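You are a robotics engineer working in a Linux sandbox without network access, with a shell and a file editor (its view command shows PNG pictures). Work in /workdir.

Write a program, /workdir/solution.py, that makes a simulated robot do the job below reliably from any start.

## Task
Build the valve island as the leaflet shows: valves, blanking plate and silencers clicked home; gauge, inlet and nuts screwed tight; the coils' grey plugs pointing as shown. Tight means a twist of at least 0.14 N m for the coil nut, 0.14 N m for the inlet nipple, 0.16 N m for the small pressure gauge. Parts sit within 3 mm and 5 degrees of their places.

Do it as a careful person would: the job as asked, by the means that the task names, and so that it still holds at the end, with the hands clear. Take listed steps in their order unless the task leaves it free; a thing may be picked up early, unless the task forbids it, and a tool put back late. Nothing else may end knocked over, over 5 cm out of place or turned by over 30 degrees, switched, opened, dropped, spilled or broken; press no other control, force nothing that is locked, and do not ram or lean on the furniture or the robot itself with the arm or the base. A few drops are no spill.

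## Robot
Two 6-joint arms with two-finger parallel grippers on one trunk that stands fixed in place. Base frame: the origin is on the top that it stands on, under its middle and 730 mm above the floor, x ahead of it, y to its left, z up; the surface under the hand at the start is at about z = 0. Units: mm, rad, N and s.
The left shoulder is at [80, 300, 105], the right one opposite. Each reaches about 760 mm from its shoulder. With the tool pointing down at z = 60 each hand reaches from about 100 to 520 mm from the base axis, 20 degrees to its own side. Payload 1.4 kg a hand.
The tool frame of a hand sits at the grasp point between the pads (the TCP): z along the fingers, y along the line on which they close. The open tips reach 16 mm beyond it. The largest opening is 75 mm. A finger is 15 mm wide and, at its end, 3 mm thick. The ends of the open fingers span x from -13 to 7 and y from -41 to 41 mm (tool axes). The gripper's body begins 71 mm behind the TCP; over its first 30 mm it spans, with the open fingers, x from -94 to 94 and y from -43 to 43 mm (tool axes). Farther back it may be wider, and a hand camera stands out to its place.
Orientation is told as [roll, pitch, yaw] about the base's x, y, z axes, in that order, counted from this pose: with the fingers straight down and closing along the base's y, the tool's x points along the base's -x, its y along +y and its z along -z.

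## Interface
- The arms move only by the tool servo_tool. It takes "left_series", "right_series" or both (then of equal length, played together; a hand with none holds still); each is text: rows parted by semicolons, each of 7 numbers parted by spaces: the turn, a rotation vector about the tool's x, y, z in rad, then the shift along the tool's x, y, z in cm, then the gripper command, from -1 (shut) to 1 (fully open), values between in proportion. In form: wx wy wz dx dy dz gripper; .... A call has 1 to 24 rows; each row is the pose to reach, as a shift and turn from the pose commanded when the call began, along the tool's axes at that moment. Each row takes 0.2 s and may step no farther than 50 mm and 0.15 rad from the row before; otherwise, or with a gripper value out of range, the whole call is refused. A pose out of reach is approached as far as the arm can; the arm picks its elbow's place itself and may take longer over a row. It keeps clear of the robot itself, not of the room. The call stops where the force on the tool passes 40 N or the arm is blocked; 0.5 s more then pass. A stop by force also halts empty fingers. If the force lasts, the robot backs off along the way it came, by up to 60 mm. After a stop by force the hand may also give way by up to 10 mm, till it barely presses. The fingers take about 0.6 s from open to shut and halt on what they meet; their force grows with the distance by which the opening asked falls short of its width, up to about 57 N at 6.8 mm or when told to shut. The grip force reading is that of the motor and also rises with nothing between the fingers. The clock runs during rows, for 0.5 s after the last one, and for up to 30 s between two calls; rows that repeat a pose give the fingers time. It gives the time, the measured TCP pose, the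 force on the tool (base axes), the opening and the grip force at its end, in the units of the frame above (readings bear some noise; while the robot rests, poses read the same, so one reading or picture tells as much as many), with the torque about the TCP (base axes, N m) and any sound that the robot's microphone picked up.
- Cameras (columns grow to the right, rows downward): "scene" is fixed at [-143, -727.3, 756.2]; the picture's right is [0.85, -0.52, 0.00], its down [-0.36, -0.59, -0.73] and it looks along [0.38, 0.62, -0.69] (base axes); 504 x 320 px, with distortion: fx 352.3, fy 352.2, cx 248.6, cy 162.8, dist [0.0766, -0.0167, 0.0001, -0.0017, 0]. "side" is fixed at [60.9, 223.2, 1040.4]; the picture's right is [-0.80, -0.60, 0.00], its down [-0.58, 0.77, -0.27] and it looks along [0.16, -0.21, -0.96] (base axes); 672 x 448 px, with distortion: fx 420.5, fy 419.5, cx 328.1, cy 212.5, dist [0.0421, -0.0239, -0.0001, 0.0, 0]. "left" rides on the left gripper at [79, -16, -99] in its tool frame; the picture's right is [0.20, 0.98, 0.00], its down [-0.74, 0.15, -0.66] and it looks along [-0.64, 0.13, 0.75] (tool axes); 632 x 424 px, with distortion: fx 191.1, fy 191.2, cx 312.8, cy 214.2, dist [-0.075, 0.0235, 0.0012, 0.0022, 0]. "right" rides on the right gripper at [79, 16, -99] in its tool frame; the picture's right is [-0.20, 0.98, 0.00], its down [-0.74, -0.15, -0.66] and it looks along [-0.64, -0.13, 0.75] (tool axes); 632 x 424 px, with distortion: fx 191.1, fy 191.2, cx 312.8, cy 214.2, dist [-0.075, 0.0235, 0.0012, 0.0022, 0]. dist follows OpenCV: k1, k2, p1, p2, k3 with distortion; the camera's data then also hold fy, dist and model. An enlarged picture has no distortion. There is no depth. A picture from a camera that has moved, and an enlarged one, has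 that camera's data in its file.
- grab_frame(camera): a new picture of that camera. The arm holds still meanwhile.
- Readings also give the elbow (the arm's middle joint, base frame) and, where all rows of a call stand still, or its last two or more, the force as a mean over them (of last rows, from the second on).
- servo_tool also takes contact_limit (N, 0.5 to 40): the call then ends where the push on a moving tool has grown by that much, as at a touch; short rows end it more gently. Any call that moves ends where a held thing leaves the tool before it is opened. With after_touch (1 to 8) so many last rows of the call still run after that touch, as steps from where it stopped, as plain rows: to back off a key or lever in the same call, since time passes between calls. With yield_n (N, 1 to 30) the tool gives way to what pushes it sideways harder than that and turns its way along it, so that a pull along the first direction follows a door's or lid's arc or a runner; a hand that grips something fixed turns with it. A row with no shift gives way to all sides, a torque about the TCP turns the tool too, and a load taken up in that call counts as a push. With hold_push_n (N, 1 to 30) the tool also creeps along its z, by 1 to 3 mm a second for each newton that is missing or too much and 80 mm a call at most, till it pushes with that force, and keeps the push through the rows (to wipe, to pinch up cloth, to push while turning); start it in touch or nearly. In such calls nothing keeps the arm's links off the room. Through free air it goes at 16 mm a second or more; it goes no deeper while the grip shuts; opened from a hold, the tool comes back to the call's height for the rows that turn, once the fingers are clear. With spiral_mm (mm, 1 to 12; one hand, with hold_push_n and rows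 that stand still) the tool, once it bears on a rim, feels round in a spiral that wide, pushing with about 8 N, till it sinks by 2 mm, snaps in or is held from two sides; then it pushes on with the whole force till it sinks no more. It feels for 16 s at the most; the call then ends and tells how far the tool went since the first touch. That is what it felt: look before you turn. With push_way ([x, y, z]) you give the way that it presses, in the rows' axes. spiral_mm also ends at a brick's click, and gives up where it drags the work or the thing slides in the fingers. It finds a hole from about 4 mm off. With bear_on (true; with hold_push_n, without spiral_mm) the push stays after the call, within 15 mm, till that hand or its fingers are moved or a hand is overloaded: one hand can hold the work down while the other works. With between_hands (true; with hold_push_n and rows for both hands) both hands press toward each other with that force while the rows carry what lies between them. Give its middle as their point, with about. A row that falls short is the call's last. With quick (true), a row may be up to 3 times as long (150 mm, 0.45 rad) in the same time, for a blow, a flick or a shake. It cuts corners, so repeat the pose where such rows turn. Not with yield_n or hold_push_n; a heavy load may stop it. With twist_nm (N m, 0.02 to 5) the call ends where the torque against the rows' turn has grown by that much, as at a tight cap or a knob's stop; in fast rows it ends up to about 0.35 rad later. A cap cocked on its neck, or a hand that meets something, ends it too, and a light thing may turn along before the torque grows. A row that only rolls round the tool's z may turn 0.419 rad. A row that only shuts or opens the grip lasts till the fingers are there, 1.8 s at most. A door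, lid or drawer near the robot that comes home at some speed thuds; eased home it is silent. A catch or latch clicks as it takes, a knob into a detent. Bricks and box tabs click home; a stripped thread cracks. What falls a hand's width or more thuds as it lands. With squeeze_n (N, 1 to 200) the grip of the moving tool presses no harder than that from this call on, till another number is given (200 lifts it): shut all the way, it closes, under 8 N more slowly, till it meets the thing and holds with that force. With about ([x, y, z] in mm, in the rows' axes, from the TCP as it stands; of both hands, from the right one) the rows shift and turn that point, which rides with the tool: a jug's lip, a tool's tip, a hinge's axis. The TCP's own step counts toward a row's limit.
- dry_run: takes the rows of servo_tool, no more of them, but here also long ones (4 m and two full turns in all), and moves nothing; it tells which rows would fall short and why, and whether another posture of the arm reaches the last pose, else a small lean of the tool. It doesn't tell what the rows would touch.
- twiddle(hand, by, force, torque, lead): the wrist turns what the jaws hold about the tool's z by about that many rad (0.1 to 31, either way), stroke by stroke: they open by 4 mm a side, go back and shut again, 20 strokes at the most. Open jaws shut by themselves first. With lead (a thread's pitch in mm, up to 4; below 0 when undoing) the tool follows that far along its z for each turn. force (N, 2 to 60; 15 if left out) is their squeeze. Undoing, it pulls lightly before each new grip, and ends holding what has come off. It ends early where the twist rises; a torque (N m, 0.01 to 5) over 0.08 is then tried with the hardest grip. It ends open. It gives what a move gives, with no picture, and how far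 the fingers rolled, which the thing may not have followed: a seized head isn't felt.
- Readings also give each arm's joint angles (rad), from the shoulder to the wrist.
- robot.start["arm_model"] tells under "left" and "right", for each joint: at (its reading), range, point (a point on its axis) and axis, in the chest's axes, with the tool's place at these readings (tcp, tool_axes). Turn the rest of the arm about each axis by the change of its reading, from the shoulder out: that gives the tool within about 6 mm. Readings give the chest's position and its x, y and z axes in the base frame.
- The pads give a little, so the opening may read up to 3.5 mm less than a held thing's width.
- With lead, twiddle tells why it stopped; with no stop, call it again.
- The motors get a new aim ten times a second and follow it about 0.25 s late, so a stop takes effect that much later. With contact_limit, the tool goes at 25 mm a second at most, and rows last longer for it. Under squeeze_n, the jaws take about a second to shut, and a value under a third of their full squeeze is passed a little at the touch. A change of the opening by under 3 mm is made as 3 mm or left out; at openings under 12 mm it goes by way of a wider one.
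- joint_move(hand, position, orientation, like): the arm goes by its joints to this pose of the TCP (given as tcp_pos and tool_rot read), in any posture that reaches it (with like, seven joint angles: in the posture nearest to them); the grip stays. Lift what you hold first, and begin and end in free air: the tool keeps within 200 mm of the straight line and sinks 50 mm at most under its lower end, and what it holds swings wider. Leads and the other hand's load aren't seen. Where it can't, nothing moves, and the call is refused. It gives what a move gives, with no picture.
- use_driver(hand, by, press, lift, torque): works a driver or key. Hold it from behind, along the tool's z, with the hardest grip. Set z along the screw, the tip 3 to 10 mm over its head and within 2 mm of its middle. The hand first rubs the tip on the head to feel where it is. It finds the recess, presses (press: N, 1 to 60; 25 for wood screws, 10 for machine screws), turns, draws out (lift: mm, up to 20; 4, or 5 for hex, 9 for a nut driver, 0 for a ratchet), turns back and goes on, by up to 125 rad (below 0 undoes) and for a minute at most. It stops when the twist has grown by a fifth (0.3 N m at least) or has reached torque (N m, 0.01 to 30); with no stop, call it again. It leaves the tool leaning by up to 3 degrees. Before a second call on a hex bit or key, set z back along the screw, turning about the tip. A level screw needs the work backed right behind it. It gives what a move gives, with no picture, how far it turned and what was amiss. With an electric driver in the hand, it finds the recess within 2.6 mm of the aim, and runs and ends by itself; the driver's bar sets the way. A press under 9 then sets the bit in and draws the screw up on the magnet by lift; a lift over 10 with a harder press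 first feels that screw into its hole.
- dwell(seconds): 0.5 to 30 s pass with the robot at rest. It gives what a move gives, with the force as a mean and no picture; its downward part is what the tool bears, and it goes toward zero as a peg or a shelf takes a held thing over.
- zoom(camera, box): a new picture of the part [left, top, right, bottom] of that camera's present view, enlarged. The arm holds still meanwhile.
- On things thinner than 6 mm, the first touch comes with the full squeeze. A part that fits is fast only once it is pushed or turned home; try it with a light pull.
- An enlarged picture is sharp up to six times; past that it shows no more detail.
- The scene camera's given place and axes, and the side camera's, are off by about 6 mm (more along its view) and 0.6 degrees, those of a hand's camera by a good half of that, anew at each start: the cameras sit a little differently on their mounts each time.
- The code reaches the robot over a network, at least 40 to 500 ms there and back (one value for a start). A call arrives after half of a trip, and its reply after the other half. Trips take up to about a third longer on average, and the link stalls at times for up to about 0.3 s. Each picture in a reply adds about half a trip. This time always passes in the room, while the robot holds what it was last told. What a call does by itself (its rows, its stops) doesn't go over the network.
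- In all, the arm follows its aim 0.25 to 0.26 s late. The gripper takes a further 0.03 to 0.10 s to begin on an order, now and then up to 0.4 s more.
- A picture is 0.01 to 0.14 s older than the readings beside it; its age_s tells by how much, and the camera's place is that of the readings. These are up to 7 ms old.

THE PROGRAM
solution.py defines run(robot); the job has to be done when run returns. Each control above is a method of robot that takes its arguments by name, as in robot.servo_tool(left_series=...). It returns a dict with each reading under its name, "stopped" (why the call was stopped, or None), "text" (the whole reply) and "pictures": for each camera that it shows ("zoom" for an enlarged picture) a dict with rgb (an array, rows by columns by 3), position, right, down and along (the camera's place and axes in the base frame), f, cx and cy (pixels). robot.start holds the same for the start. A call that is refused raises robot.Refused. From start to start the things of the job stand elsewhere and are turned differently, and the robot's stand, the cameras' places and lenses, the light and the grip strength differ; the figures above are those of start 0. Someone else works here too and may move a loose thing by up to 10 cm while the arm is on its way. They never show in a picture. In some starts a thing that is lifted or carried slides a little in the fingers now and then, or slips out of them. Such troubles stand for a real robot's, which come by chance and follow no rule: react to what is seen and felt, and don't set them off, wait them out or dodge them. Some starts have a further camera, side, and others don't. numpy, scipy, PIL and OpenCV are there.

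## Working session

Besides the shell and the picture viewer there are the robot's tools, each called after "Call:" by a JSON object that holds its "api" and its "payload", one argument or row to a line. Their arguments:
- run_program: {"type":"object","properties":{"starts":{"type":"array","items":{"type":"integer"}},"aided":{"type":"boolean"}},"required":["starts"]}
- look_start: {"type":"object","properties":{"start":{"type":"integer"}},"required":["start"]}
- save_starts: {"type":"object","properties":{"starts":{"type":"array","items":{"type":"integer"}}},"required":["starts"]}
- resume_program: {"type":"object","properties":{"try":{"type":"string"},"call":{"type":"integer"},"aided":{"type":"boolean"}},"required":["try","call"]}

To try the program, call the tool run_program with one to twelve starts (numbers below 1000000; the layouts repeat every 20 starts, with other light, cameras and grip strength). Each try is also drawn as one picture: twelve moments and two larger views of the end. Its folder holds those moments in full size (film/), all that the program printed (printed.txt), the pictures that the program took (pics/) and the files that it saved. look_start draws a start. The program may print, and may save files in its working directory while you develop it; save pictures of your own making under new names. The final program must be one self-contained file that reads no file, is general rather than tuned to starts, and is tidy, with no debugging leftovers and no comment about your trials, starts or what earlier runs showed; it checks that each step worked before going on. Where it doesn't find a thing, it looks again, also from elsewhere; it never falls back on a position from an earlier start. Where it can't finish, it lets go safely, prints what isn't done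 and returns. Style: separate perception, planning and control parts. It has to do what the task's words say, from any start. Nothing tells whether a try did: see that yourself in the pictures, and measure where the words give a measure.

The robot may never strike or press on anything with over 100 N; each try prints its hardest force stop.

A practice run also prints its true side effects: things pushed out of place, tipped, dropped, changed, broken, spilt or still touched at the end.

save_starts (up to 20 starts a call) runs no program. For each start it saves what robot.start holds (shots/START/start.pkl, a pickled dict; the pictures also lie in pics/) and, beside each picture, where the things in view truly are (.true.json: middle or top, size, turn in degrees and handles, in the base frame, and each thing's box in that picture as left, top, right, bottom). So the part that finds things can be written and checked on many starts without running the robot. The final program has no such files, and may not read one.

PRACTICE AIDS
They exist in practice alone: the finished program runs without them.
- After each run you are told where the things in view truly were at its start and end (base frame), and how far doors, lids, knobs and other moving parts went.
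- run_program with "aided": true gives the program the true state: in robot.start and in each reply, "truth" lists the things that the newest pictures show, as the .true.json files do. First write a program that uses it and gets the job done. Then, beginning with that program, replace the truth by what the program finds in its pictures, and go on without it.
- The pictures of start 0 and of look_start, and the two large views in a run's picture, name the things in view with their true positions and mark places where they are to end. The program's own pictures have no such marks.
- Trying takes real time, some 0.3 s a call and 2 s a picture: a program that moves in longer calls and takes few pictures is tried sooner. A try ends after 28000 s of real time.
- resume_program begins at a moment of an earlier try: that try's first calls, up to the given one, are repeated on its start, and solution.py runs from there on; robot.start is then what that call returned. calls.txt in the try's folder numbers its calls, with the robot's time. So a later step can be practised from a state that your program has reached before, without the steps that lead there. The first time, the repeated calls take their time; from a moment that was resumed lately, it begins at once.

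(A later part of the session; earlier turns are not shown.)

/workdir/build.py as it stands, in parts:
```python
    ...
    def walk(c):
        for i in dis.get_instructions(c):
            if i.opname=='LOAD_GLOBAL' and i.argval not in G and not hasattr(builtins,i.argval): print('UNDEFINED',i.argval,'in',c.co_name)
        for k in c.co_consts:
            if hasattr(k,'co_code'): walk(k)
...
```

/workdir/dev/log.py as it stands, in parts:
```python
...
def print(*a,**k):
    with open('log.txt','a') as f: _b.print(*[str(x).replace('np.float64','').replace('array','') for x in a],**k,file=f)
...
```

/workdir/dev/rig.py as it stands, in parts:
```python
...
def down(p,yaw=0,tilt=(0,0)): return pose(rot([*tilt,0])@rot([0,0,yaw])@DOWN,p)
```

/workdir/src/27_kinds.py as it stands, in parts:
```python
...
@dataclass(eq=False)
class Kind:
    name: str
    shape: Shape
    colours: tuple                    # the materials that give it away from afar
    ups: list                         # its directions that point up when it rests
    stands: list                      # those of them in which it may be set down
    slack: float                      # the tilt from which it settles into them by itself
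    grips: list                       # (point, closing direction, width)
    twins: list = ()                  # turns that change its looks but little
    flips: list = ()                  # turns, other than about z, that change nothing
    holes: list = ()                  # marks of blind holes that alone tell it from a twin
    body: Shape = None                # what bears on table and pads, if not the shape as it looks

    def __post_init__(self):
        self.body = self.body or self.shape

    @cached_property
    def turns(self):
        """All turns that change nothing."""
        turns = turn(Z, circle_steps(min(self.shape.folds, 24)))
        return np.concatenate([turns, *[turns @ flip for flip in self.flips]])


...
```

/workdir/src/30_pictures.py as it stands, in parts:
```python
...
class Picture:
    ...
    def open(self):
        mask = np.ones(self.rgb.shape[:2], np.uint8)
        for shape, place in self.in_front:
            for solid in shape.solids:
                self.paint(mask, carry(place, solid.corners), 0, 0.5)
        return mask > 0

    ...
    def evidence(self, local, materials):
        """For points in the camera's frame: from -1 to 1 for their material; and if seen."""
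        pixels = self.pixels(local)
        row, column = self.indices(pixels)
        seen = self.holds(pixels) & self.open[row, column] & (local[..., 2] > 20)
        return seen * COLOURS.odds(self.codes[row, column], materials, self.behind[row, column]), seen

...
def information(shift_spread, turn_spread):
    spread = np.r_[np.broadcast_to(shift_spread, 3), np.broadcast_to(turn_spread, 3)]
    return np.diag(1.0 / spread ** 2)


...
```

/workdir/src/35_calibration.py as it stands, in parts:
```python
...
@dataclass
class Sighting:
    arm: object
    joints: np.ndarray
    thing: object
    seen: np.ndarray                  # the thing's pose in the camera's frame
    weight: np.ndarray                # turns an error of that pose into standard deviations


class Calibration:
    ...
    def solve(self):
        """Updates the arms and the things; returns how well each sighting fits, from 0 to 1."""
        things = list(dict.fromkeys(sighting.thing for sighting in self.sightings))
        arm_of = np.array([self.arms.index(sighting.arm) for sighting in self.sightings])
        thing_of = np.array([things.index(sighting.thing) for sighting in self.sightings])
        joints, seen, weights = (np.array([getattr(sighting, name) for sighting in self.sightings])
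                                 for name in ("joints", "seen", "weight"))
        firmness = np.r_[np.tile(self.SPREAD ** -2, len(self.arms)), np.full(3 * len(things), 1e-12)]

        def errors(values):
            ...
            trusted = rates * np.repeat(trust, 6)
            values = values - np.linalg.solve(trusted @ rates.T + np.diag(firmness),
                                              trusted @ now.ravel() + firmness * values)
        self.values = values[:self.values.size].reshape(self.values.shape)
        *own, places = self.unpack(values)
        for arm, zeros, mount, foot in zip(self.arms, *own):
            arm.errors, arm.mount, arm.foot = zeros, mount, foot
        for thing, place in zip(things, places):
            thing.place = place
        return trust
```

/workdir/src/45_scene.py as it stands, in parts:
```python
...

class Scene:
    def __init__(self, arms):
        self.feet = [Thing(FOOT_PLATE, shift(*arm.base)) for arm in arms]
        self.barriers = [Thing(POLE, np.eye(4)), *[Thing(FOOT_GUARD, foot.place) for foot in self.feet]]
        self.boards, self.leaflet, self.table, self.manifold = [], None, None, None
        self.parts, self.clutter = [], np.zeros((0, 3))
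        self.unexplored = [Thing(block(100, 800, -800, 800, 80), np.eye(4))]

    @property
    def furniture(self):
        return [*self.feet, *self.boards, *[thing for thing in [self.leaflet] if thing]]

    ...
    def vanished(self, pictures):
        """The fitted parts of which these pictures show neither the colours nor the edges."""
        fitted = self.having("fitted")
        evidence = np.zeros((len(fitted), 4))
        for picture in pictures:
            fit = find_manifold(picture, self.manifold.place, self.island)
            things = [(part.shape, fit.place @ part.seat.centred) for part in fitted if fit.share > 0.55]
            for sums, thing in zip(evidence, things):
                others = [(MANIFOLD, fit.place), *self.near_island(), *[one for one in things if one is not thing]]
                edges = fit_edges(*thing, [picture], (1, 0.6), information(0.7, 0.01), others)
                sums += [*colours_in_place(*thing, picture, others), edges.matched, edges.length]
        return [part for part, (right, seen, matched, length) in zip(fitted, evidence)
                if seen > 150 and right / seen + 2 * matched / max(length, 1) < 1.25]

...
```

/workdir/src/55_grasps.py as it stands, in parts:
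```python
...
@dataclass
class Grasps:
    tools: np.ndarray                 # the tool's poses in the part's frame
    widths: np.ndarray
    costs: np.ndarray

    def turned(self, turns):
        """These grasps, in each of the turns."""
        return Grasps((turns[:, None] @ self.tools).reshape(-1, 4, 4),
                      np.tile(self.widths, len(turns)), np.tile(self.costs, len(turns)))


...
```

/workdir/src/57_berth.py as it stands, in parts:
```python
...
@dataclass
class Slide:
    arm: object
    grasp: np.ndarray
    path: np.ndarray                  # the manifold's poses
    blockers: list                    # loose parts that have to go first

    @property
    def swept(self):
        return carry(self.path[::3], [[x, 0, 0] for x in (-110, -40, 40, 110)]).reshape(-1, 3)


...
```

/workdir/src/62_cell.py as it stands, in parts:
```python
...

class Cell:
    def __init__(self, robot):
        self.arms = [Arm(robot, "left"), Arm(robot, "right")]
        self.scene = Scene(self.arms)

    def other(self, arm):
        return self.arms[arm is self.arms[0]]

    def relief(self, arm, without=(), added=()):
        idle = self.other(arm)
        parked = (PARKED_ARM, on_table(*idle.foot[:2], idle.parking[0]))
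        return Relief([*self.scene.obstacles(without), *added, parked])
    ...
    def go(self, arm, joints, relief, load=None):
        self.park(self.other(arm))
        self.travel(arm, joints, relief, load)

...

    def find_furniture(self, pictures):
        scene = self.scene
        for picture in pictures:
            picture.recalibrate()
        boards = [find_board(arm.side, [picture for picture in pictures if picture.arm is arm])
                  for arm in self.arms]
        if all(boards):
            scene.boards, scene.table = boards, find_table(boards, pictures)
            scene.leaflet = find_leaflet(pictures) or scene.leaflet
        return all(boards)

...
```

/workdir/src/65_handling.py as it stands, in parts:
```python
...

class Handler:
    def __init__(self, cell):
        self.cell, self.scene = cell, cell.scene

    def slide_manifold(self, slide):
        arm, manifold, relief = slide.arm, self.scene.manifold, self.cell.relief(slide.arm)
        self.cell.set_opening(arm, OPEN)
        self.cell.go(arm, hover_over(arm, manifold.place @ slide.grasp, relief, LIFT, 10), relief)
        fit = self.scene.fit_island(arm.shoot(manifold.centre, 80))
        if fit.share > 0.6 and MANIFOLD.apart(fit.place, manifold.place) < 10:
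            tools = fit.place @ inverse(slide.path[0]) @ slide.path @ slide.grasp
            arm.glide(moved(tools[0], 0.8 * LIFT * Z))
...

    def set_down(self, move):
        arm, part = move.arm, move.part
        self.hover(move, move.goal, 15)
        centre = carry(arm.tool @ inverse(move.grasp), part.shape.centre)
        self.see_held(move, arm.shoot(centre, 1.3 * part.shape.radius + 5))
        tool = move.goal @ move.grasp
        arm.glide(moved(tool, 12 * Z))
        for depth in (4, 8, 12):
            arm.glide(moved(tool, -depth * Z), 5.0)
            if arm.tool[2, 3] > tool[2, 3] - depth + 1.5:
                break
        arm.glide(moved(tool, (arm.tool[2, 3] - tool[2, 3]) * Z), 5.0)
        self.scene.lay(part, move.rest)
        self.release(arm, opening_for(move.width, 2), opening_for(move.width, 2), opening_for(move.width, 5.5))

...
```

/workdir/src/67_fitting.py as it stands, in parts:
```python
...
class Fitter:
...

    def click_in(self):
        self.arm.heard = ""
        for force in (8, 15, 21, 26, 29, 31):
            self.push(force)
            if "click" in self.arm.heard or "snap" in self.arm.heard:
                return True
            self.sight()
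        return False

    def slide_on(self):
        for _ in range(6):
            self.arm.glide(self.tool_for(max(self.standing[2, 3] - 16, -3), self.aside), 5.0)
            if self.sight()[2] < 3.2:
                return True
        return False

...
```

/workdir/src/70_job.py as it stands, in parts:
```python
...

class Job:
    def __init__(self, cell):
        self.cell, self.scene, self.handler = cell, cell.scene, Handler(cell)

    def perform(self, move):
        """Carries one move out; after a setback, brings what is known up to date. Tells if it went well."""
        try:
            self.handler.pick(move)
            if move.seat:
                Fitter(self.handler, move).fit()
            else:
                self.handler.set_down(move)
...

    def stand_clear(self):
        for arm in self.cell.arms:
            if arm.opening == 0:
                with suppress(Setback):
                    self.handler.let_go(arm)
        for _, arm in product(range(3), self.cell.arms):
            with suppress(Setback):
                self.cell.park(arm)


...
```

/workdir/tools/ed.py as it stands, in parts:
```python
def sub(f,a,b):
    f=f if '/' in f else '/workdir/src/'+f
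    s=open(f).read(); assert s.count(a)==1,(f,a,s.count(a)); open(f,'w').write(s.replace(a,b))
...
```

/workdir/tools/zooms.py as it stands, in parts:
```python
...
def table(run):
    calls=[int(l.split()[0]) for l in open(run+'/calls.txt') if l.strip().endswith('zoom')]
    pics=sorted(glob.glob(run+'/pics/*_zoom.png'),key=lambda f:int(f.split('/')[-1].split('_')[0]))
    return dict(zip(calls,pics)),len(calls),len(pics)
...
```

```bash
cd /workdir && cat src/30_pictures.py; cat build.py; python -m pyflakes --version 2>&1 | head -1
```

```text
# ======================================================================================
# Perception: pictures, and how well a model at a pose agrees with them
# ======================================================================================

# Colour clusters: material, share, then the mean and the spread of log(red / green),
# log(blue / green) and log brightness, with the table's colour brought to TABLE_COLOUR.
TABLE_COLOUR = np.array([84.0, 102.0, 83.0])
PALETTE = [
    (TABLE, 0.97, -0.18, -0.19, 4.58, 0.021, 0.025, 0.17),
    (TABLE, 0.02, -0.19, -0.20, 4.30, 0.025, 0.029, 0.26),
    (TABLE, 0.01, -0.03, -0.16, 4.05, 0.065, 0.070, 0.28),
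    (WOOD, 0.95, 0.16, -0.40, 4.86, 0.023, 0.029, 0.16),
    (WOOD, 0.05, 0.18, -0.45, 4.45, 0.023, 0.036, 0.25),
    (ALU, 0.64, 0.03, -0.13, 5.01, 0.022, 0.032, 0.20),
    (ALU, 0.19, 0.05, -0.19, 4.55, 0.029, 0.035, 0.25),
    (ALU, 0.17, -0.02, -0.06, 5.31, 0.037, 0.037, 0.14),
    (WHITE, 0.79, 0.00, -0.09, 5.13, 0.024, 0.031, 0.20),
    (WHITE, 0.12, 0.04, -0.15, 4.50, 0.036, 0.056, 0.39),
    (WHITE, 0.09, -0.05, -0.03, 5.30, 0.045, 0.036, 0.12),
    (GREY, 0.75, -0.02, -0.04, 4.75, 0.020, 0.025, 0.24),
    (GREY, 0.13, 0.04, -0.13, 4.17, 0.035, 0.050, 0.44),
    (GREY, 0.12, 0.11, -0.27, 3.82, 0.027, 0.060, 0.24),
    (BLACK, 0.37, 0.03, -0.07, 3.45, 0.033, 0.044, 0.43),
    (BLACK, 0.31, -0.01, -0.02, 4.27, 0.022, 0.029, 0.21),
    (BLACK, 0.20, 0.19, -0.37, 3.44, 0.039, 0.078, 0.52),
    (BLACK, 0.11, 0.02, -0.17, 3.05, 0.120, 0.069, 0.38),
    (BRASS, 0.46, 0.22, -0.82, 4.30, 0.040, 0.083, 0.33),
    (BRASS, 0.35, 0.38, -1.18, 3.97, 0.046, 0.119, 0.27),
    (BRASS, 0.12, 0.15, -0.64, 4.79, 0.046, 0.094, 0.31),
    (BRASS, 0.05, 0.05, -0.24, 4.77, 0.074, 0.136, 0.44),
    (BRASS, 0.02, 0.18, -0.95, 3.66, 0.095, 0.119, 0.32),
    (RED, 0.65, 1.33, -0.27, 3.63, 0.120, 0.084, 0.36),
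    (RED, 0.27, 1.08, -0.18, 4.19, 0.118, 0.069, 0.36),
    (RED, 0.05, 0.72, -0.42, 3.63, 0.236, 0.113, 0.46),
    (RED, 0.03, 1.02, -0.27, 3.07, 0.140, 0.110, 0.39),
    (BLUE, 0.43, -0.49, 0.52, 4.43, 0.111, 0.090, 0.40),
    (BLUE, 0.41, -0.61, 0.56, 4.13, 0.135, 0.079, 0.41),
    (BLUE, 0.09, -0.21, 0.29, 3.63, 0.121, 0.091, 0.63),
    (BLUE, 0.07, 0.03, -0.01, 4.13, 0.100, 0.148, 0.63),
    (GREEN, 0.35, -0.68, -0.55, 4.32, 0.100, 0.078, 0.30),
    (GREEN, 0.34, -0.90, -0.69, 3.92, 0.105, 0.074, 0.33),
    (GREEN, 0.23, -0.47, -0.83, 3.29, 0.187, 0.107, 0.38),
    (GREEN, 0.07, -0.13, -0.62, 4.03, 0.130, 0.120, 0.39),
]
ODD_COLOUR = -5.0          # log density granted to any colour in the background
RARITY = 3.5               # log of how much rarer a part's material is than table or board
EDGE_CHANCE = 0.35         # match that a model's edge finds where there is none
RANDOM = np.random.default_rng(0)


def colour_features(rgb):
    red, green, blue = np.moveaxis(np.log(np.asarray(rgb, np.float32) + 8), -1, 0)
    return np.stack([red - green, blue - green, (red + green + blue) / 3], -1)


class Palette:
    """Looks up each material's log density for a colour."""

    LOW, STEP = np.array([-1.5, -1.9, 2.0]), np.array([0.025, 0.03, 0.12])
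    SIZE = (140, 100, 34)

    def __init__(self):
        axes = [low + step * np.arange(size)
                for low, step, size in zip(self.LOW, self.STEP, self.SIZE)]
        density = np.full((STEEL + 1, *self.SIZE), 1e-9, np.float32)
        for material, share, *numbers in PALETTE:
            for part, widening in ((0.95, 1.25), (0.05, 3.0)):
                bells = [np.exp(-0.5 * ((axis - mean) / spread) ** 2) / (2.5 * spread) for
                         axis, mean, spread in zip(axes, numbers[:3], widening * np.array(numbers[3:]))]
                density[material] += part * share * np.einsum("i,j,k", *bells)
        self.density = np.log(density).reshape(STEEL + 1, -1)
        expected = self.density - np.where(np.arange(STEEL + 1) <= WOOD, 0, RARITY)[:, None]
        self.rival = np.array([np.delete(expected, material, 0).max(0).clip(ODD_COLOUR)
                               for material in range(STEEL + 1)], np.float32)

    def odds(self, codes, materials, behind):
        """From -1 to 1: how much the colours speak for the materials, against what may be behind."""
        rival = self.rival[materials, codes]
        rival = np.where(behind == TABLE, rival, np.maximum(rival, self.density[behind, codes]))
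        return np.clip((self.density[materials, codes] - rival) / 3, -1, 1) * (materials != STEEL)

    def codes(self, rgb):
        cells = np.rint((colour_features(rgb) - self.LOW) / self.STEP).astype(np.int32)
        return np.ravel_multi_index(np.moveaxis(cells, -1, 0), self.SIZE, mode="clip").astype(np.int32)


COLOURS = Palette()


def white_balance(images):
    """Channel gains that bring the commonest greenish colour, the table's, to TABLE_COLOUR."""
    pixels = np.concatenate([cv2.blur(image, (5, 5))[::5, ::5].reshape(-1, 3) for image in images])
    features, middle = colour_features(pixels), colour_features(TABLE_COLOUR)
    for reach in (0.17, 0.12, 0.08, 0.06):
        near = (norm(features[:, :2] - middle[:2]) < reach) & (features[:, 2] > 4.0)
        if not near.any():
            return np.ones(3)
        middle = np.median(features[near], 0)
    return TABLE_COLOUR / np.median(pixels[near], 0)


class Picture:
    """An undistorted picture, its camera's pose and what stands in front of the scene."""

    def __init__(self, data, camera, gains, arm=None, joints=None):
        self.data, self.rgb, self.camera, self.gains = data, data["rgb"], camera, gains
        self.arm, self.joints = arm, joints                 # which took it, and in what posture
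        self.focal, self.centre = data["f"], np.array([data["cx"], data["cy"]])
        self.size = np.array(self.rgb.shape[1::-1])
        self.in_front = []                                  # (shape, pose in the camera's frame)
        self.behind = np.full(self.rgb.shape[:2], TABLE, np.uint8)

    def recalibrate(self):
        """Places the camera by what is now known of its arm."""
        self.camera = self.arm.tool_at(self.joints) @ self.arm.mount

    @cached_property
    def smooth(self):
        return cv2.GaussianBlur(self.rgb.astype(np.float32), (0, 0), 0.8)

    @cached_property
    def codes(self):
        return COLOURS.codes(self.smooth * self.gains.astype(np.float32))

    @cached_property
    def open(self):
        mask = np.ones(self.rgb.shape[:2], np.uint8)
        for shape, place in self.in_front:
            for solid in shape.solids:
                self.paint(mask, carry(place, solid.corners), 0, 0.5)
        return mask > 0

    def pixels(self, local):
        return local[..., :2] / np.maximum(local[..., 2:], 5) * self.focal + self.centre

    def holds(self, pixels, border=1):
        return ((pixels >= border) & (pixels < self.size - 1 - border)).all(-1)

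    def paint(self, image, corners, value, grown):
        """Fills the outline of a convex piece, given in the camera's frame."""
        ahead, back = corners[corners[:, 2] > 10], corners[corners[:, 2] <= 10]
        if len(ahead):
            share = (ahead[:, None, 2:] - 10) / (ahead[:, None, 2:] - back[:, 2:])
            cuts = (ahead[:, None] + share * (back - ahead[:, None])).reshape(-1, 3)
            outline = cv2.convexHull(np.rint(self.pixels(np.r_[ahead, cuts])).astype(np.int32))
            cv2.fillConvexPoly(image, outline, value)
            width = int(2 * grown * self.focal / ahead[:, 2].mean())
            cv2.polylines(image, [outline], True, value, max(width, 1))

    def expect(self, things):
        """Notes the known things, whose colours then don't speak for anything else."""
        self.behind[:] = TABLE
        pieces = [(carry(inverse(self.camera) @ place, solid.corners), solid.material)
                  for shape, place in things for solid in shape.solids
                  if solid.material not in (WOOD, STEEL)]
        for corners, material in sorted(pieces, key=lambda piece: -norm(piece[0].mean(0))):
            self.paint(self.behind, corners, material, 1.5)

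    def indices(self, pixels):
        return tuple(np.moveaxis(np.rint(pixels.clip(0, self.size - 1)).astype(np.int32), -1, 0)[::-1])

    def shade(self, local):
        """The brightness that the darkest quarter of these points stays under."""
        return np.percentile(self.smooth[self.indices(self.pixels(local))].mean(-1), 25) + 0.3

    def evidence(self, local, materials):
        """For points in the camera's frame: from -1 to 1 for their material; and if seen."""
        pixels = self.pixels(local)
        row, column = self.indices(pixels)
        seen = self.holds(pixels) & self.open[row, column] & (local[..., 2] > 20)
        return seen * COLOURS.odds(self.codes[row, column], materials, self.behind[row, column]), seen

    def edges_across(self, pixels, normals, reach):
        """Along each normal: where the picture has edges, and how clear they are (0 to 1)."""
        step = max(0.7, reach / 14)
        offsets = np.arange(-int(reach / step) - 2, int(reach / step) + 3) * step
        line = pixels[:, None] + offsets[:, None] * normals[:, None]
        aside = 1.5 * normals[:, None, ::-1] * [-1, 1]
        profile = sum(cv2.remap(self.smooth, (line + k * aside).astype(np.float32), None,
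                                cv2.INTER_LINEAR, borderMode=cv2.BORDER_REPLICATE)
                      for k in (-1, 0, 1)) / 3
        slope = (profile[:, 2:] - profile[:, :-2]) / (2 * min(step, 1.5))
        level = cv2.blur(profile, (5, 1))[:, 2:-2] + 25
        before, here, after = (norm(part / level)
                               for part in (slope[:, :-2], slope[:, 1:-1], slope[:, 2:]))
        peak = (here > before) & (here >= after)
        lean = (before - after) / np.minimum(before - 2 * here + after, -1e-9)
        return offsets[2:-2] + 0.5 * step * lean * peak, peak * here ** 2 / (here ** 2 + 0.04 ** 2)


def colour_support(shape, places, picture, distance):
    """For each pose: the area (mm^2 at that distance) with the right colours, and all that is seen."""
    points, materials, areas = shape.looks
    local = inverse(picture.camera) @ places
    eyes = inverse(local)[:, :3, 3] - shape.centre
    sight = (eyes @ shape.SIGHTS.T).argmax(1)
    odds, seen = picture.evidence(carry(local, points[sight]), materials[sight])
    area = areas[sight] * (distance / norm(eyes)) ** 2
    return odds.mean(1) * area, (seen & (materials[sight] != STEEL)).mean(1) * area


def hidden_by(things, points, eye, grown):
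    hidden = np.zeros(len(points), bool)
    for shape, place in things:
        back = inverse(place)
        hidden |= shape.hides(carry(back, points), carry(back, eye), grown)
    return hidden


def colours_in_place(shape, place, picture, others):
    """Of the area that the others leave in view: how much has the right colours, and all of it."""
    (points, materials, areas), eye = shape.looks, picture.camera[:3, 3]
    sight = (shape.SIGHTS @ (carry(inverse(place), eye) - shape.centre)).argmax()
    points, materials = carry(place, points[sight]), materials[sight]
    odds, seen = picture.evidence(carry(inverse(picture.camera), points), materials)
    seen &= (materials != STEEL) & ~hidden_by(others, points, eye, 1.0)
    return areas[sight] * np.array([(odds * seen).mean(), seen.mean()])


class EdgeMatch:
    """The edges of a shape at a pose beside those of a picture, linear in a change of pose."""

    def __init__(self, shape, place, picture, width, others):
        local = inverse(picture.camera) @ place
        shown = shape.visible_edges(inverse(local)[:3, 3])
        points = carry(local, shape.points[shown])
        seen = (points[:, 2] > 20) & picture.holds(picture.pixels(points), 2)
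        nearby = [(other, inverse(picture.camera) @ at) for other, at in others]
        for other, at in picture.in_front + nearby:
            back = inverse(at)
            seen[seen] = ~other.hides(carry(back, points[seen]), back[:3, 3], 0.7)
        self.shown, points = shown[seen], points[seen]
        self.length = 0.0
        if len(points) < 4:
            return
        pixels, scale = picture.pixels(points), picture.focal / points[:, 2]
        ahead = points + 0.01 * shape.tangents[self.shown] @ local[:3, :3].T
        along = (picture.pixels(ahead) - pixels) / 0.01
        normals = unit(along)[:, ::-1] * [-1, 1]
        self.weights = shape.lengths[self.shown] * np.clip(norm(along) / scale, 0, 1)
        self.length = self.weights.sum()
        self.width = max(1.0, width * np.median(scale))
        self.offsets, self.clarity = picture.edges_across(pixels, normals, 2.5 * self.width)
        slant = -(normals * points[:, :2]).sum(1) / points[:, 2]
        self.pull = np.c_[normals, slant] * scale[:, None] @ local[:3, :3]
        self.rates = np.c_[self.pull, np.cross(shape.points[self.shown], self.pull)]

    def after(self, step):
        """Each point's distance from its best edge, and the match with it."""
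        errors = self.offsets - (self.rates @ step)[:, None]
        match = self.clarity * np.exp(-0.5 * (errors / self.width) ** 2)
        best = np.arange(len(match)), match.argmax(1)
        return errors[best], match[best]

    def equations(self, step):
        errors, match = self.after(step)
        weighted = self.rates.T * (match * self.weights / (4 * self.width ** 2))
        return weighted @ self.rates, weighted @ errors, match @ self.weights


@dataclass
class Fit:
    place: np.ndarray
    matched: float = 0.0                     # mm of the model's edges that the pictures show
    length: float = 0.0                      # mm that they should show
    information: np.ndarray = None
    slack: list = field(default_factory=list)
    colour: float = 0.0                      # from -1 to 1: how well the colours agree
    score: float = 0.0                       # all evidence for it, in mm^2

    @property
    def share(self):
        return self.matched / max(self.length, 1e-6)


def information(shift_spread, turn_spread):
    spread = np.r_[np.broadcast_to(shift_spread, 3), np.broadcast_to(turn_spread, 3)]
    return np.diag(1.0 / spread ** 2)


def fit_edges(shape, start, pictures, widths, prior, others=(), expected=None):
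    """Draws the shape's edges onto the pictures', from ever narrower bands (mm).

    Of several pictures each may be a little off by itself, as the joints have play."""
    expected = start if expected is None else expected
    play = information(0.8, 0.004) if len(pictures) > 1 else information(1e-3, 1e-5)
    fit = Fit(start, information=prior, slack=[np.zeros(6) for _ in pictures])
    for width in widths:
        matches = [(EdgeMatch(shape, fit.place @ as_pose(slack), picture, width, others), slack)
                   for picture, slack in zip(pictures, fit.slack)]
        matches = [(match, slack, slack.copy()) for match, slack in matches if match.length]
        step, departure = np.zeros(6), between(expected, fit.place)
        for _ in range(5):
            fit.information, push, fit.matched = prior.copy(), -prior @ (departure + step), 0.0
            terms = []
            for match, slack, first in matches:
                stiffness, pull, matched = match.equations(step + slack - first)
                give, own = np.linalg.inv(stiffness + play), pull - play @ slack
                fit.information += stiffness - stiffness @ give @ stiffness
                push += pull - stiffness @ give @ own
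                fit.matched += matched
                terms.append((slack, give, own, stiffness))
            change = np.linalg.solve(fit.information, push)
            step += change
            for slack, give, own, stiffness in terms:
                slack += give @ (own - stiffness @ change)
        fit.place, fit.length = fit.place @ as_pose(step), sum(m[0].length for m in matches)
    return fit


def climb(shape, seeds, pictures, rounds, spread, penalty=None):
    """Improves the poses by random steps, for their colours, and keeps the best unlike ones.

    Each round: poses kept, steps tried from each, their size in units of the spread (base axes)."""
    distances = [np.median(norm(carry(seeds, [shape.centre])[:, 0] - picture.camera[:3, 3]))
                 for picture in pictures]
    for kept, tries, size in rounds:
        steps = RANDOM.normal(size=(len(seeds), tries, 6)) * spread * size
        steps[:, 0] = 0
        steps[:, 1:tries // 2, 3:] = 0
        centres = pose(position=carry(seeds, [shape.centre]))
        trials = (centres @ as_pose(steps) @ inverse(centres) @ seeds[:, None]).reshape(-1, 4, 4)
        scores = np.mean([colour_support(shape, trials, picture, distance)[0]
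                          for picture, distance in zip(pictures, distances)], 0)
        scores = (scores - penalty(trials) if penalty else scores).reshape(-1, tries)
        seeds = trials[np.arange(len(seeds)) * tries + scores.argmax(1)]
        order = np.argsort(-scores.max(1))
        seeds, scores = seeds[order], scores.max(1)[order]
        chosen = shape.unlike(seeds, 2.5 * spread[0] * size + 1, kept)
        seeds, scores = seeds[chosen], scores[chosen]
    return seeds, scores
import glob,sys,dis,builtins
def text(extra=()):
    return '\n\n'.join(open(f).read().rstrip('\n')+'\n' for f in sorted(glob.glob('/workdir/src/*.py'))+list(extra))
def check(src):
    code=compile(src,'solution.py','exec'); G={}; exec(code,G)
    def walk(c):
        for i in dis.get_instructions(c):
            if i.opname=='LOAD_GLOBAL' and i.argval not in G and not hasattr(builtins,i.argval): print('UNDEFINED',i.argval,'in',c.co_name)
        for k in c.co_consts:
            if hasattr(k,'co_code'): walk(k)
    walk(code)
if __name__=='__main__':
    src=text(sys.argv[1:]); open('/workdir/solution.py','w').write(src); check(src)
python3.13: No module named pyflakes
```

```bash
cd /workdir && cat > tools/unused.py <<'EOF'
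import ast,glob,collections,re
src='\n\n'.join(open(f).read() for f in sorted(glob.glob('/workdir/src/*.py')))
t=ast.parse(src); loads=collections.Counter()
for n in ast.walk(t):
    if isinstance(n,ast.Name) and isinstance(n.ctx,ast.Load): loads[n.id]+=1
    if isinstance(n,ast.Attribute) and isinstance(n.ctx,ast.Load): loads[n.attr]+=1
    if isinstance(n,ast.keyword): loads['kw:'+str(n.arg)]+=1
for n in ast.walk(t):
    if isinstance(n,(ast.FunctionDef,ast.ClassDef)) and not loads[n.name] and not n.name.startswith('__'): print('def',n.name)
    if isinstance(n,ast.Attribute) and isinstance(n.ctx,ast.Store) and not loads[n.attr]: print('attr',n.attr)
    if isinstance(n,(ast.Import,ast.ImportFrom)):
        for a in n.names:
            if not loads[a.asname or a.name]: print('import',a.name)
    if isinstance(n,ast.Name) and isinstance(n.ctx,ast.Store) and not loads[n.id] and n.id!='_': print('name',n.id,n.lineno)
    if isinstance(n,ast.FunctionDef):
        used={m.id for m in ast.walk(n) if isinstance(m,ast.Name) and isinstance(m.ctx,ast.Load)}
        for m in ast.walk(n):
            if isinstance(m,ast.Name) and isinstance(m.ctx,ast.Store) and m.id not in used and m.id!='_': print('local',n.name,m.id)
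        for a in n.args.args:
            if a.arg not in used and a.arg!='self': print('arg',n.name,a.arg)
nodoc=[n.name for n in ast.walk(t) if isinstance(n,(ast.ClassDef,)) and not ast.get_docstring(n)]
print('classes without doc',nodoc)
print('long functions without doc',[(n.name,n.end_lineno-n.lineno) for n in ast.walk(t) if isinstance(n,ast.FunctionDef) and not ast.get_docstring(n) and n.end_lineno-n.lineno>=6 and n.name!='__init__'])
EOF
python tools/unused.py; grep -n "\.solve()" src/*.py; grep -n -i -E "trial|start [0-9]|earlier run|debug|todo|hack" src/*.py
```

```text
def run
local vanished sums
local vanished sums
classes without doc ['Kind', 'Fit', 'Sighting', 'Scene', 'Grasps', 'Slide', 'Cell', 'Handler', 'Job']
long functions without doc [('manifold_shape', 8), ('valve_shape', 6), ('run', 9), ('hides', 11), ('add', 8), ('gather', 9), ('raise_to', 9), ('note', 7), ('travel', 6), ('find_furniture', 9), ('find_manifold_again', 7), ('slide_manifold', 14), ('pick', 10), ('set_down', 13), ('click_in', 7), ('recover', 12), ('build', 13), ('stand_clear', 7)]
src/62_cell.py:95:            calibration.solve()
src/62_cell.py:125:                calibration.solve()
src/62_cell.py:205:        calibration.solve()
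src/30_pictures.py:322:        trials = (centres @ as_pose(steps) @ inverse(centres) @ seeds[:, None]).reshape(-1, 4, 4)
src/30_pictures.py:323:        scores = np.mean([colour_support(shape, trials, picture, distance)[0]
src/30_pictures.py:325:        scores = (scores - penalty(trials) if penalty else scores).reshape(-1, tries)
src/30_pictures.py:326:        seeds = trials[np.arange(len(seeds)) * tries + scores.argmax(1)]
```

```bash
cd /workdir && cat tools/ed.py && cat > /tmp/e5.py <<'EOF'
from ed import *
BAR='# '+'='*86+'\n'
p='/workdir/src/25_models.py'; s=open(p).read()
open(p,'w').write(BAR+"# Geometry: models of the manifold, the furniture, the parts and the hand\n"+BAR+"\n# The manifold's x runs from the gauge's port to the inlet's; its blue tag lies on the -y side.\n"+s)
sub('35_calibration.py','"""Updates the arms and the things; returns how well each sighting fits, from 0 to 1."""','"""Updates the arms and the things; a sighting that fits badly counts for less."""')
sub('35_calibration.py','''            thing.place = place
        return trust
''','''            thing.place = place
''')
sub('27_kinds.py','''class Kind:
''','''class Kind:
    """A kind of part: how it looks, how it rests, and where it can be gripped."""

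''')
sub('30_pictures.py','''class Fit:
''','''class Fit:
    """A model's pose, with the pictures' evidence for it."""

''')
sub('30_pictures.py','''    information: np.ndarray = None
    slack: list = field(default_factory=list)
''','''    information: np.ndarray = None           # the inverse of the pose's covariance
    slack: list = field(default_factory=list)
''')
sub('30_pictures.py','''def information(shift_spread, turn_spread):
''','''def information(shift_spread, turn_spread):
    """The inverse covariance of a pose with these standard deviations."""
''')
p='/workdir/src/30_pictures.py'; s=open(p).read(); open(p,'w').write(s.replace('trials','guesses'))
sub('35_calibration.py','''class Sighting:
''','''class Sighting:
    """A thing as one arm's camera saw it in one posture."""

''')
sub('45_scene.py','''class Scene:
''','''class Scene:
    """The furniture, the manifold and the parts, as the pictures have shown them."""

''')
sub('45_scene.py','''            for sums, thing in zip(evidence, things):
''','''            for index, thing in enumerate(things):
''')
sub('45_scene.py','''                sums += [*colours''','''                evidence[index] += [*colours''')
sub('55_grasps.py','''class Grasps:
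''','''class Grasps:
    """Ways to grip one kind of part."""

''')
sub('57_berth.py','''class Slide:
''','''class Slide:
    """One drag of the manifold over the table."""

''')
sub('62_cell.py','''class Cell:
''','''class Cell:
    """Moves one arm at a time, with the other parked, and keeps the scene up to date."""

''')
sub('62_cell.py','''    def find_furniture(self, pictures):
''','''    def find_furniture(self, pictures):
        """Finds the boards, the table and the leaflet; tells if both boards are there."""
''')
sub('65_handling.py','''class Handler:
''','''class Handler:
    """Carries out slides and moves, each checked by the camera and by the fingers' gap."""

''')
sub('65_handling.py','''    def set_down(self, move):
''','''    def set_down(self, move):
        """Lowers the held part until the table bears it, and lets go."""
''')
sub('67_fitting.py','''    def click_in(self):
''','''    def click_in(self):
        """Pushes ever harder; tells if the part was heard to snap in."""
''')
sub('67_fitting.py','''    def slide_on(self):
''','''    def slide_on(self):
        """Lowers the part along its stem; tells if it was seen to get down."""
''')
sub('70_job.py','''class Job:
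''','''class Job:
    """Fills the seats in the leaflet's order."""

''')
sub('70_job.py','''    def stand_clear(self):
''','''    def stand_clear(self):
        """Puts down whatever is still held, and parks both arms."""
''')
EOF
PYTHONPATH=tools python /tmp/e5.py && python build.py dev/log.py dev/x.py && awk 'length>120' src/*.py; python tools/unused.py
```

```text
def sub(f,a,b):
    f=f if '/' in f else '/workdir/src/'+f
    s=open(f).read(); assert s.count(a)==1,(f,a,s.count(a)); open(f,'w').write(s.replace(a,b))
def cut(f,a,b,new=''):
    f=f if '/' in f else '/workdir/src/'+f
    s=open(f).read(); assert s.count(a)==1,(f,a,s.count(a)); i=s.index(a); j=s.index(b,i) if b else len(s); open(f,'w').write(s[:i]+new+s[j:])
def run
classes without doc []
long functions without doc [('manifold_shape', 8), ('valve_shape', 6), ('run', 9), ('hides', 11), ('add', 8), ('gather', 9), ('raise_to', 9), ('note', 7), ('travel', 6), ('find_manifold_again', 7), ('slide_manifold', 14), ('pick', 10), ('recover', 12), ('build', 13)]
```

Call:
{"api": "run_program", "payload": {
  "starts": [120,121,122,123,124,125]
}}

```text
start 120: the program ran to its end; ended at 2036 s after 1057 calls; force stops 0; side effects: none; picture: runs/053_start120/film.png
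truly, at the start (base frame, mm): valve manifold middle [238.0, -82.0, 20.0], turned -2.0 degrees; solenoid coil middle [421.0, 224.0, 23.0], turned -171.0 degrees; solenoid coil middle [364.0, 167.0, 23.0], turned 113.0 degrees; solenoid coil middle [463.0, 109.0, 17.0], turned -57.0 degrees; blue valve middle [285.0, 160.0, 22.0], turned -107.0 degrees; coil nut middle [292.0, -348.0, 15.0], turned 32.0 degrees; red valve middle [228.0, 312.0, 22.0], turned 82.0 degrees; coil nut middle [229.0, -306.0, 15.0], turned 176.0 degrees; green valve middle [270.0, 215.0, 43.0], turned -90.0 degrees; coil nut middle [337.0, -353.0, 15.0], turned 33.0 degrees; blanking plate middle [271.0, -516.0, 17.0], turned -153.0 degrees; silencer middle [395.0, -470.0, 17.0], turned 155.0 degrees; silencer middle [303.0, -441.0, 17.0], turned 134.0 degrees; inlet nipple middle [411.0, -292.0, 12.0], turned 42.0 degrees; small pressure gauge middle [430.0, -415.0, 27.0], turned 97.0 degrees; valve board middle [315.0, 215.0, 10.0], turned -90.0 degrees
truly, at the end (base frame, mm): valve manifold middle [243.0, -67.0, 20.0], turned 5.0 degrees; solenoid coil middle [208.0, -48.0, 76.0], turned 5.0 degrees; solenoid coil middle [167.0, -51.0, 76.0], turned 5.0 degrees; solenoid coil middle [292.0, -41.0, 76.0], turned 6.0 degrees; blue valve middle [168.0, -73.0, 66.0], turned 4.0 degrees; coil nut middle [167.0, -59.0, 96.0], turned 104.0 degrees; red valve middle [210.0, -69.0, 66.0], turned 4.0 degrees; coil nut middle [209.0, -55.0, 96.0], turned -127.0 degrees; green valve middle [294.0, -62.0, 66.0], turned 4.0 degrees; coil nut middle [292.0, -48.0, 96.0], turned -130.0 degrees; blanking plate middle [252.0, -66.0, 40.0], turned -175.0 degrees; silencer middle [332.0, -80.0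, 45.0], turned -58.0 degrees; silencer middle [329.0, -38.0, 45.0], turned 150.0 degrees; inlet nipple middle [366.0, -56.0, 45.0], turned 154.0 degrees; small pressure gauge middle [121.0, -77.0, 42.0], turned -43.0 degrees; black plug middle [206.0, 379.0, 7.0], turned 90.0 degrees

start 121: the program ran to its end; ended at 2735 s after 1249 calls; force stops 0; side effects: none; picture: runs/053_start121/film.png
truly, at the start (base frame, mm): valve manifold middle [344.0, -73.0, 20.0], turned 175.0 degrees; solenoid coil middle [397.0, 311.0, 23.0], turned -124.0 degrees; solenoid coil middle [441.0, 134.0, 23.0], turned 107.0 degrees; solenoid coil middle [503.0, 363.0, 12.0], turned 4.0 degrees; blue valve middle [343.0, 119.0, 22.0], turned -113.0 degrees; coil nut middle [292.0, -363.0, 15.0], turned 150.0 degrees; red valve middle [256.0, 329.0, 22.0], turned -177.0 degrees; coil nut middle [248.0, -387.0, 15.0], turned -170.0 degrees; green valve middle [320.0, 215.0, 43.0], turned -90.0 degrees; coil nut middle [492.0, -461.0, 15.0], turned -103.0 degrees; blanking plate middle [388.0, -282.0, 17.0], turned 42.0 degrees; silencer middle [455.0, -437.0, 17.0], turned -121.0 degrees; silencer middle [480.0, -299.0, 17.0], turned -85.0 degrees; inlet nipple middle [408.0, -520.0, 19.0], turned -150.0 degrees; small pressure gauge middle [478.0, -383.0, 27.0], turned 43.0 degrees; valve board middle [365.0, 215.0, 10.0], turned -90.0 degrees
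truly, at the end (base frame, mm): valve manifold middle [218.0, 14.0, 20.0], turned 138.0 degrees; solenoid coil middle [227.0, -25.0, 76.0], turned 138.0 degrees; solenoid coil middle [259.0, -52.0, 76.0], turned 136.0 degrees; solenoid coil middle [165.0, 31.0, 76.0], turned 138.0 degrees; blue valve middle [274.0, -36.0, 66.0], turned 138.0 degrees; coil nut middle [233.0, -19.0, 96.0], turned -61.0 degrees; red valve middle [242.0, -8.0, 66.0], turned 138.0 degrees; coil nut middle [265.0, -47.0, 96.0], turned -40.0 degrees; green valve middle [180.0, 48.0, 66.0], turned 138.0 degrees; coil nut middle [170.0, 37.0, 96.0], turned 129.0 degrees; blanking plate middle [211.0, 20.0, 40.0], turned 139.0 degrees; silencer middle [138.0, 56.0, 45.0], turned 70.0 degrees; silencer middle [166.0, 88.0, 45.0], turned -77.0 degrees; inlet nipple middle [125.0, 96.0, 45.0], turned 49.0 degrees; small pressure gauge middle [309.0, -67.0, 42.0], turned -76.0 degrees; black plug middle [256.0, 379.0, 7.0], turned 90.0 degrees

start 122: the program ran to its end; ended at 2373 s after 1214 calls; force stops 0; side effects: none; picture: runs/053_start122/film.png
truly, at the start (base frame, mm): valve manifold middle [242.0, -84.0, 20.0], turned -13.0 degrees; solenoid coil middle [355.0, 152.0, 23.0], turned 124.0 degrees; solenoid coil middle [418.0, 183.0, 23.0], turned -7.0 degrees; solenoid coil middle [453.0, 286.0, 23.0], turned -77.0 degrees; blue valve middle [276.0, 187.0, 43.0], turned -93.0 degrees; coil nut middle [261.0, -279.0, 15.0], turned -179.0 degrees; red valve middle [202.0, 362.0, 22.0], turned 108.0 degrees; coil nut middle [237.0, -242.0, 15.0], turned 162.0 degrees; green valve middle [298.0, 250.0, 22.0], turned -11.0 degrees; coil nut middle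 [318.0, -306.0, 15.0], turned 37.0 degrees; blanking plate middle [249.0, -471.0, 17.0], turned 85.0 degrees; silencer middle [400.0, -384.0, 17.0], turned -90.0 degrees; silencer middle [341.0, -411.0, 17.0], turned -115.0 degrees; inlet nipple middle [381.0, -476.0, 19.0], turned -155.0 degrees; small pressure gauge middle [317.0, -353.0, 27.0], turned 88.0 degrees; valve board middle [325.0, 254.0, 10.0], turned -93.0 degrees
truly, at the end (base frame, mm): valve manifold middle [201.0, -35.0, 20.0], turned -59.0 degrees; solenoid coil middle [246.0, -67.0, 76.0], turned -59.0 degrees; solenoid coil middle [180.0, 41.0, 76.0], turned -58.0 degrees; solenoid coil middle [202.0, 5.0, 76.0], turned -60.0 degrees; blue valve middle [162.0, 29.0, 66.0], turned -58.0 degrees; coil nut middle [174.0, 36.0, 96.0], turned -117.0 degrees; red valve middle [184.0, -7.0, 66.0], turned -59.0 degrees; coil nut middle [196.0, 1.0, 96.0], turned -56.0 degrees; green valve middle [228.0, -78.0, 66.0], turned -58.0 degrees; coil nut middle [240.0, -71.0, 96.0], turned -151.0 degrees; blanking plate middle [206.0, -43.0, 40.0], turned -59.0 degrees; silencer middle [229.0, -121.0, 45.0], turned -10.0 degrees; silencer middle [265.0, -99.0, 45.0], turned -57.0 degrees; inlet nipple middle [266.0, -141.0, 45.0], turned 31.0 degrees; small pressure gauge middle [137.0, 69.0, 42.0], turned 103.0 degrees; fittings board middle [316.0, -351.0, 13.0], turned -93.0 degrees

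start 123: the program ran to its end; ended at 2297 s after 1183 calls; force stops 0; side effects: none; picture: runs/053_start123/film.png
truly, at the start (base frame, mm): valve manifold middle [311.0, -5.0, 20.0], turned -102.0 degrees; solenoid coil middle [491.0, 401.0, 23.0], turned -43.0 degrees; solenoid coil middle [423.0, 392.0, 23.0], turned -49.0 degrees; solenoid coil middle [361.0, 437.0, 23.0], turned -118.0 degrees; blue valve middle [326.0, 199.0, 22.0], turned -97.0 degrees; coil nut middle [344.0, -224.0, 15.0], turned -78.0 degrees; red valve middle [281.0, 389.0, 22.0], turned -117.0 degrees; coil nut middle [288.0, -248.0, 15.0], turned 123.0 degrees; green valve middle [318.0, 260.0, 22.0], turned 112.0 degrees; coil nut middle [376.0, -410.0, 15.0], turned -75.0 degrees; blanking plate middle [365.0, -315.0, 17.0], turned 63.0 degrees; silencer middle [451.0, -237.0, 17.0], turned 80.0 degrees; silencer middle [390.0, -216.0, 17.0], turned 89.0 degrees; inlet nipple middle [466.0, -285.0, 19.0], turned 127.0 degrees; small pressure gauge middle [467.0, -390.0, 27.0], turned -11.0 degrees; valve board middle [365.0, 315.0, 10.0], turned -89.0 degrees
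truly, at the end (base frame, mm): valve manifold middle [198.0, -10.0, 20.0], turned -58.0 degrees; solenoid coil middle [243.0, -41.0, 76.0], turned -59.0 degrees; solenoid coil middle [199.0, 29.0, 76.0], turned -58.0 degrees; solenoid coil middle [177.0, 65.0, 76.0], turned -59.0 degrees; blue valve middle [158.0, 54.0, 66.0], turned -58.0 degrees; coil nut middle [192.0, 25.0, 96.0], turned 74.0 degrees; red valve middle [180.0, 18.0, 66.0], turned -58.0 degrees; coil nut middle [170.0, 61.0, 96.0], turned -40.0 degrees; green valve middle [225.0, -53.0, 66.0], turned -58.0 degrees; coil nut middle [237.0, -46.0, 96.0], turned -48.0 degrees; blanking plate middle [203.0, -18.0, 40.0], turned 122.0 degrees; silencer middle [227.0, -96.0, 45.0], turned -128.0 degrees; silencer middle [262.0, -73.0, 45.0], turned 24.0 degrees; inlet nipple middle [263.0, -115.0, 45.0], turned -88.0 degrees; small pressure gauge middle [133.0, 94.0, 42.0], turned 156.0 degrees; valve board middle [365.0, 315.0, 10.0], turned -89.0 degrees

start 124: the program ran to its end; ended at 2101 s after 1076 calls; force stops 0; side effects: none; picture: runs/053_start124/film.png
truly, at the start (base frame, mm): valve manifold middle [261.0, 55.0, 20.0], turned 152.0 degrees; solenoid coil middle [287.0, 433.0, 23.0], turned 14.0 degrees; solenoid coil middle [391.0, 376.0, 23.0], turned 80.0 degrees; solenoid coil middle [387.0, 269.0, 23.0], turned 37.0 degrees; blue valve middle [220.0, 245.0, 43.0], turned -90.0 degrees; coil nut middle [189.0, -173.0, 11.0], turned 18.0 degrees; red valve middle [173.0, 410.0, 22.0], turned 139.0 degrees; coil nut middle [239.0, -240.0, 15.0], turned -15.0 degrees; green valve middle [220.0, 315.0, 43.0], turned -90.0 degrees; coil nut middle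 [256.0, -199.0, 15.0], turned -37.0 degrees; blanking plate middle [201.0, -406.0, 17.0], turned -4.0 degrees; silencer middle [296.0, -382.0, 17.0], turned -175.0 degrees; silencer middle [279.0, -334.0, 17.0], turned 152.0 degrees; inlet nipple middle [410.0, -368.0, 12.0], turned 141.0 degrees; small pressure gauge middle [285.0, -438.0, 18.0], turned 166.0 degrees; fittings board middle [265.0, -305.0, 13.0], turned -90.0 degrees
truly, at the end (base frame, mm): valve manifold middle [221.0, 5.0, 20.0], turned 134.0 degrees; solenoid coil middle [257.0, -64.0, 76.0], turned 135.0 degrees; solenoid coil middle [228.0, -33.0, 76.0], turned 134.0 degrees; solenoid coil middle [169.0, 27.0, 76.0], turned 134.0 degrees; blue valve middle [273.0, -48.0, 66.0], turned 134.0 degrees; coil nut middle [176.0, 32.0, 96.0], turned 92.0 degrees; red valve middle [244.0, -18.0, 66.0], turned 134.0 degrees; coil nut middle [263.0, -58.0, 96.0], turned 104.0 degrees; green valve middle [185.0, 42.0, 66.0], turned 134.0 degrees; coil nut middle [234.0, -28.0, 96.0], turned 82.0 degrees; blanking plate middle [215.0, 12.0, 40.0], turned 134.0 degrees; silencer middle [175.0, 83.0, 45.0], turned 139.0 degrees; silencer middle [145.0, 54.0, 45.0], turned 58.0 degrees; inlet nipple middle [135.0, 94.0, 45.0], turned 105.0 degrees; small pressure gauge middle [306.0, -82.0, 42.0], turned 37.0 degrees; valve board middle [265.0, 315.0, 10.0], turned -90.0 degrees

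start 125: the program ran to its end; ended at 2482 s after 1167 calls; force stops 0; side effects: none; picture: runs/053_start125/film.png
truly, at the start (base frame, mm): valve manifold middle [246.0, -3.0, 20.0], turned -141.0 degrees; solenoid coil middle [392.0, 214.0, 23.0], turned 46.0 degrees; solenoid coil middle [378.0, 303.0, 23.0], turned 131.0 degrees; solenoid coil middle [310.0, 270.0, 23.0], turned -89.0 degrees; blue valve middle [242.0, 218.0, 22.0], turned -79.0 degrees; coil nut middle [232.0, -222.0, 15.0], turned -90.0 degrees; red valve middle [206.0, 392.0, 22.0], turned -173.0 degrees; coil nut middle [161.0, -210.0, 15.0], turned -18.0 degrees; green valve middle [234.0, 304.0, 43.0], turned -88.0 degrees; coil nut middle [215.0, -366.0, 15.0], turned -99.0 degrees; blanking plate middle [229.0, -439.0, 15.0], turned 24.0 degrees; silencer middle [369.0, -349.0, 17.0], turned -135.0 degrees; silencer middle [388.0, -390.0, 17.0], turned -1.0 degrees; inlet nipple middle [427.0, -238.0, 10.0], turned -151.0 degrees; small pressure gauge middle [314.0, -122.0, 18.0], turned -112.0 degrees; valve board middle [279.0, 305.0, 10.0], turned -88.0 degrees
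truly, at the end (base frame, mm): valve manifold middle [245.0, 21.0, 20.0], turned 153.0 degrees; solenoid coil middle [189.0, 24.0, 76.0], turned 153.0 degrees; solenoid coil middle [302.0, -32.0, 76.0], turned 151.0 degrees; solenoid coil middle [265.0, -14.0, 76.0], turned 154.0 degrees; blue valve middle [312.0, -13.0, 66.0], turned 154.0 degrees; coil nut middle [268.0, -6.0, 96.0], turned 26.0 degrees; red valve middle [275.0, 6.0, 66.0], turned 153.0 degrees; coil nut middle [193.0, 31.0, 96.0], turned -89.0 degrees; green valve middle [200.0, 44.0, 66.0], turned 153.0 degrees; coil nut middle [306.0, -25.0, 96.0], turned 103.0 degrees; blanking plate middle [237.0, 25.0, 40.0], turned 153.0 degrees; silencer middle [157.0, 42.0, 45.0], turned 20.0 degrees; silencer middle [176.0, 79.0, 45.0], turned 23.0 degrees; inlet nipple middle [134.0, 77.0, 45.0], turned 123.0 degrees; small pressure gauge middle [354.0, -34.0, 42.0], turned 60.0 degrees; fittings board middle [265.0, -305.0, 13.0], turned -90.0 degrees
```

```bash
cd /workdir && python dev/sum.py 053 | cut -c1-330 | head -120
```

```text
== 053_start120 7 stagings 1 slides
 : TILT solenoid coil [463.0, 109.0, 17.0] 24 79; 
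 [690] coil r stage [31: not where it was; S check coil; 
 The valve island is built. END 1057 t 1807 cpu 169 mb 456 yaws -0.0 0.6 0.3
== 053_start121 11 stagings 2 slides
 [168] gauge r SEAT c2: not where it was; S check gauge; 
 [191] gauge r stage [: slip; S check gauge; 
 [544] silencer l SEAT: S 
 The valve island is built. END 1249 t 2169 cpu 243 mb 784 yaws -2.3 -0.4 -0.0
== 053_start122 7 stagings 2 slides
 [168] gauge r SEAT c3: not where it was; S check gauge; 
 [727] coil l SEAT c3 w: {refit 0.72 0.84 d3.3 gap23.1 (-5.7 3.3 46.3) (-1.1 1.4 27.6) (-0.4 0.5 11.3) (-0.3 0.2 0.3) seated 0.77 0.55 z0.4 yaw3.2 seated 0.74 0.53 z0.6 yaw3.2 gap23.1 (-0.8 0.1 0.2) seated 0.77 0.52 z0.5 yaw1.8} 
 [765] coil l SEAT c3 w: not where it was; S check coil; 
 The valve island is built. END 1214 t 2013 cpu 212 mb 450 yaws 1.0 -0.9 0.4
== 053_start123 6 stagings 1 slides
 The valve island is built. END 1183 t 2100 cpu 178 mb 456 yaws -0.2 0.9 0.5
== 053_start124 6 stagings 3 slides
 [376] silencer r stage: not where it was; S check silencer; 
 [859] coil nut l SEAT: check coil seated 0.74 0.53 z-1.0 yaw3.2 seated 0.74 0.55 z-1.0 yaw3.3 gap43.9 (0.0 0.1 0.4) seated 0.75 0.55 z-0.7 yaw2.4; check coil nut DRIFT5.2 seated 0.84 0.80 z1.3 yaw0.2 seated 0.84 0.79 z1.3 yaw0.8 gap19.2 2.6:16 | 19 13 23 33 27 20 11 17 32 28 26 16 38 seated 0.81 0.71 z0.4 yaw1.2; 
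 The valve island is built. END 1076 t 1806 cpu 169 mb 492 yaws 2.6 1.0 1.0
== 053_start125 9 stagings 1 slides
 [277] inlet nipple r s: slip; S check inlet nipple; 
 [760] coil l SEAT c4 w: {refit 0.73 0.97 d1.4 gap43.4 (-1.3 1.3 49.3) (0.3 0.1 27.7) HELD 0.69 d0.5 a6 (2.0 0.5 11.0) HELD 0.67 d1.0 a5 (2.0 0.5 2.3) seated 0.71 0.66 z-0.6 yaw3.3 seated 0.70 0.72 z-0.6 yaw3.5 gap43.4 (1.2 0.3 1.7) seated 0.74 0.72 z0.4 yaw1.1} 
 [796] coil nut r SEAT: slip; S check coil nut; 
 [1018] coil nut r SEAT: check coil ISLAND 0.60 seated 0.69 0.28 z0.9 yaw-2.9; 
 The valve island is built. END 1167 t 2045 cpu 218 mb 453 yaws 0.6 -1.0
```

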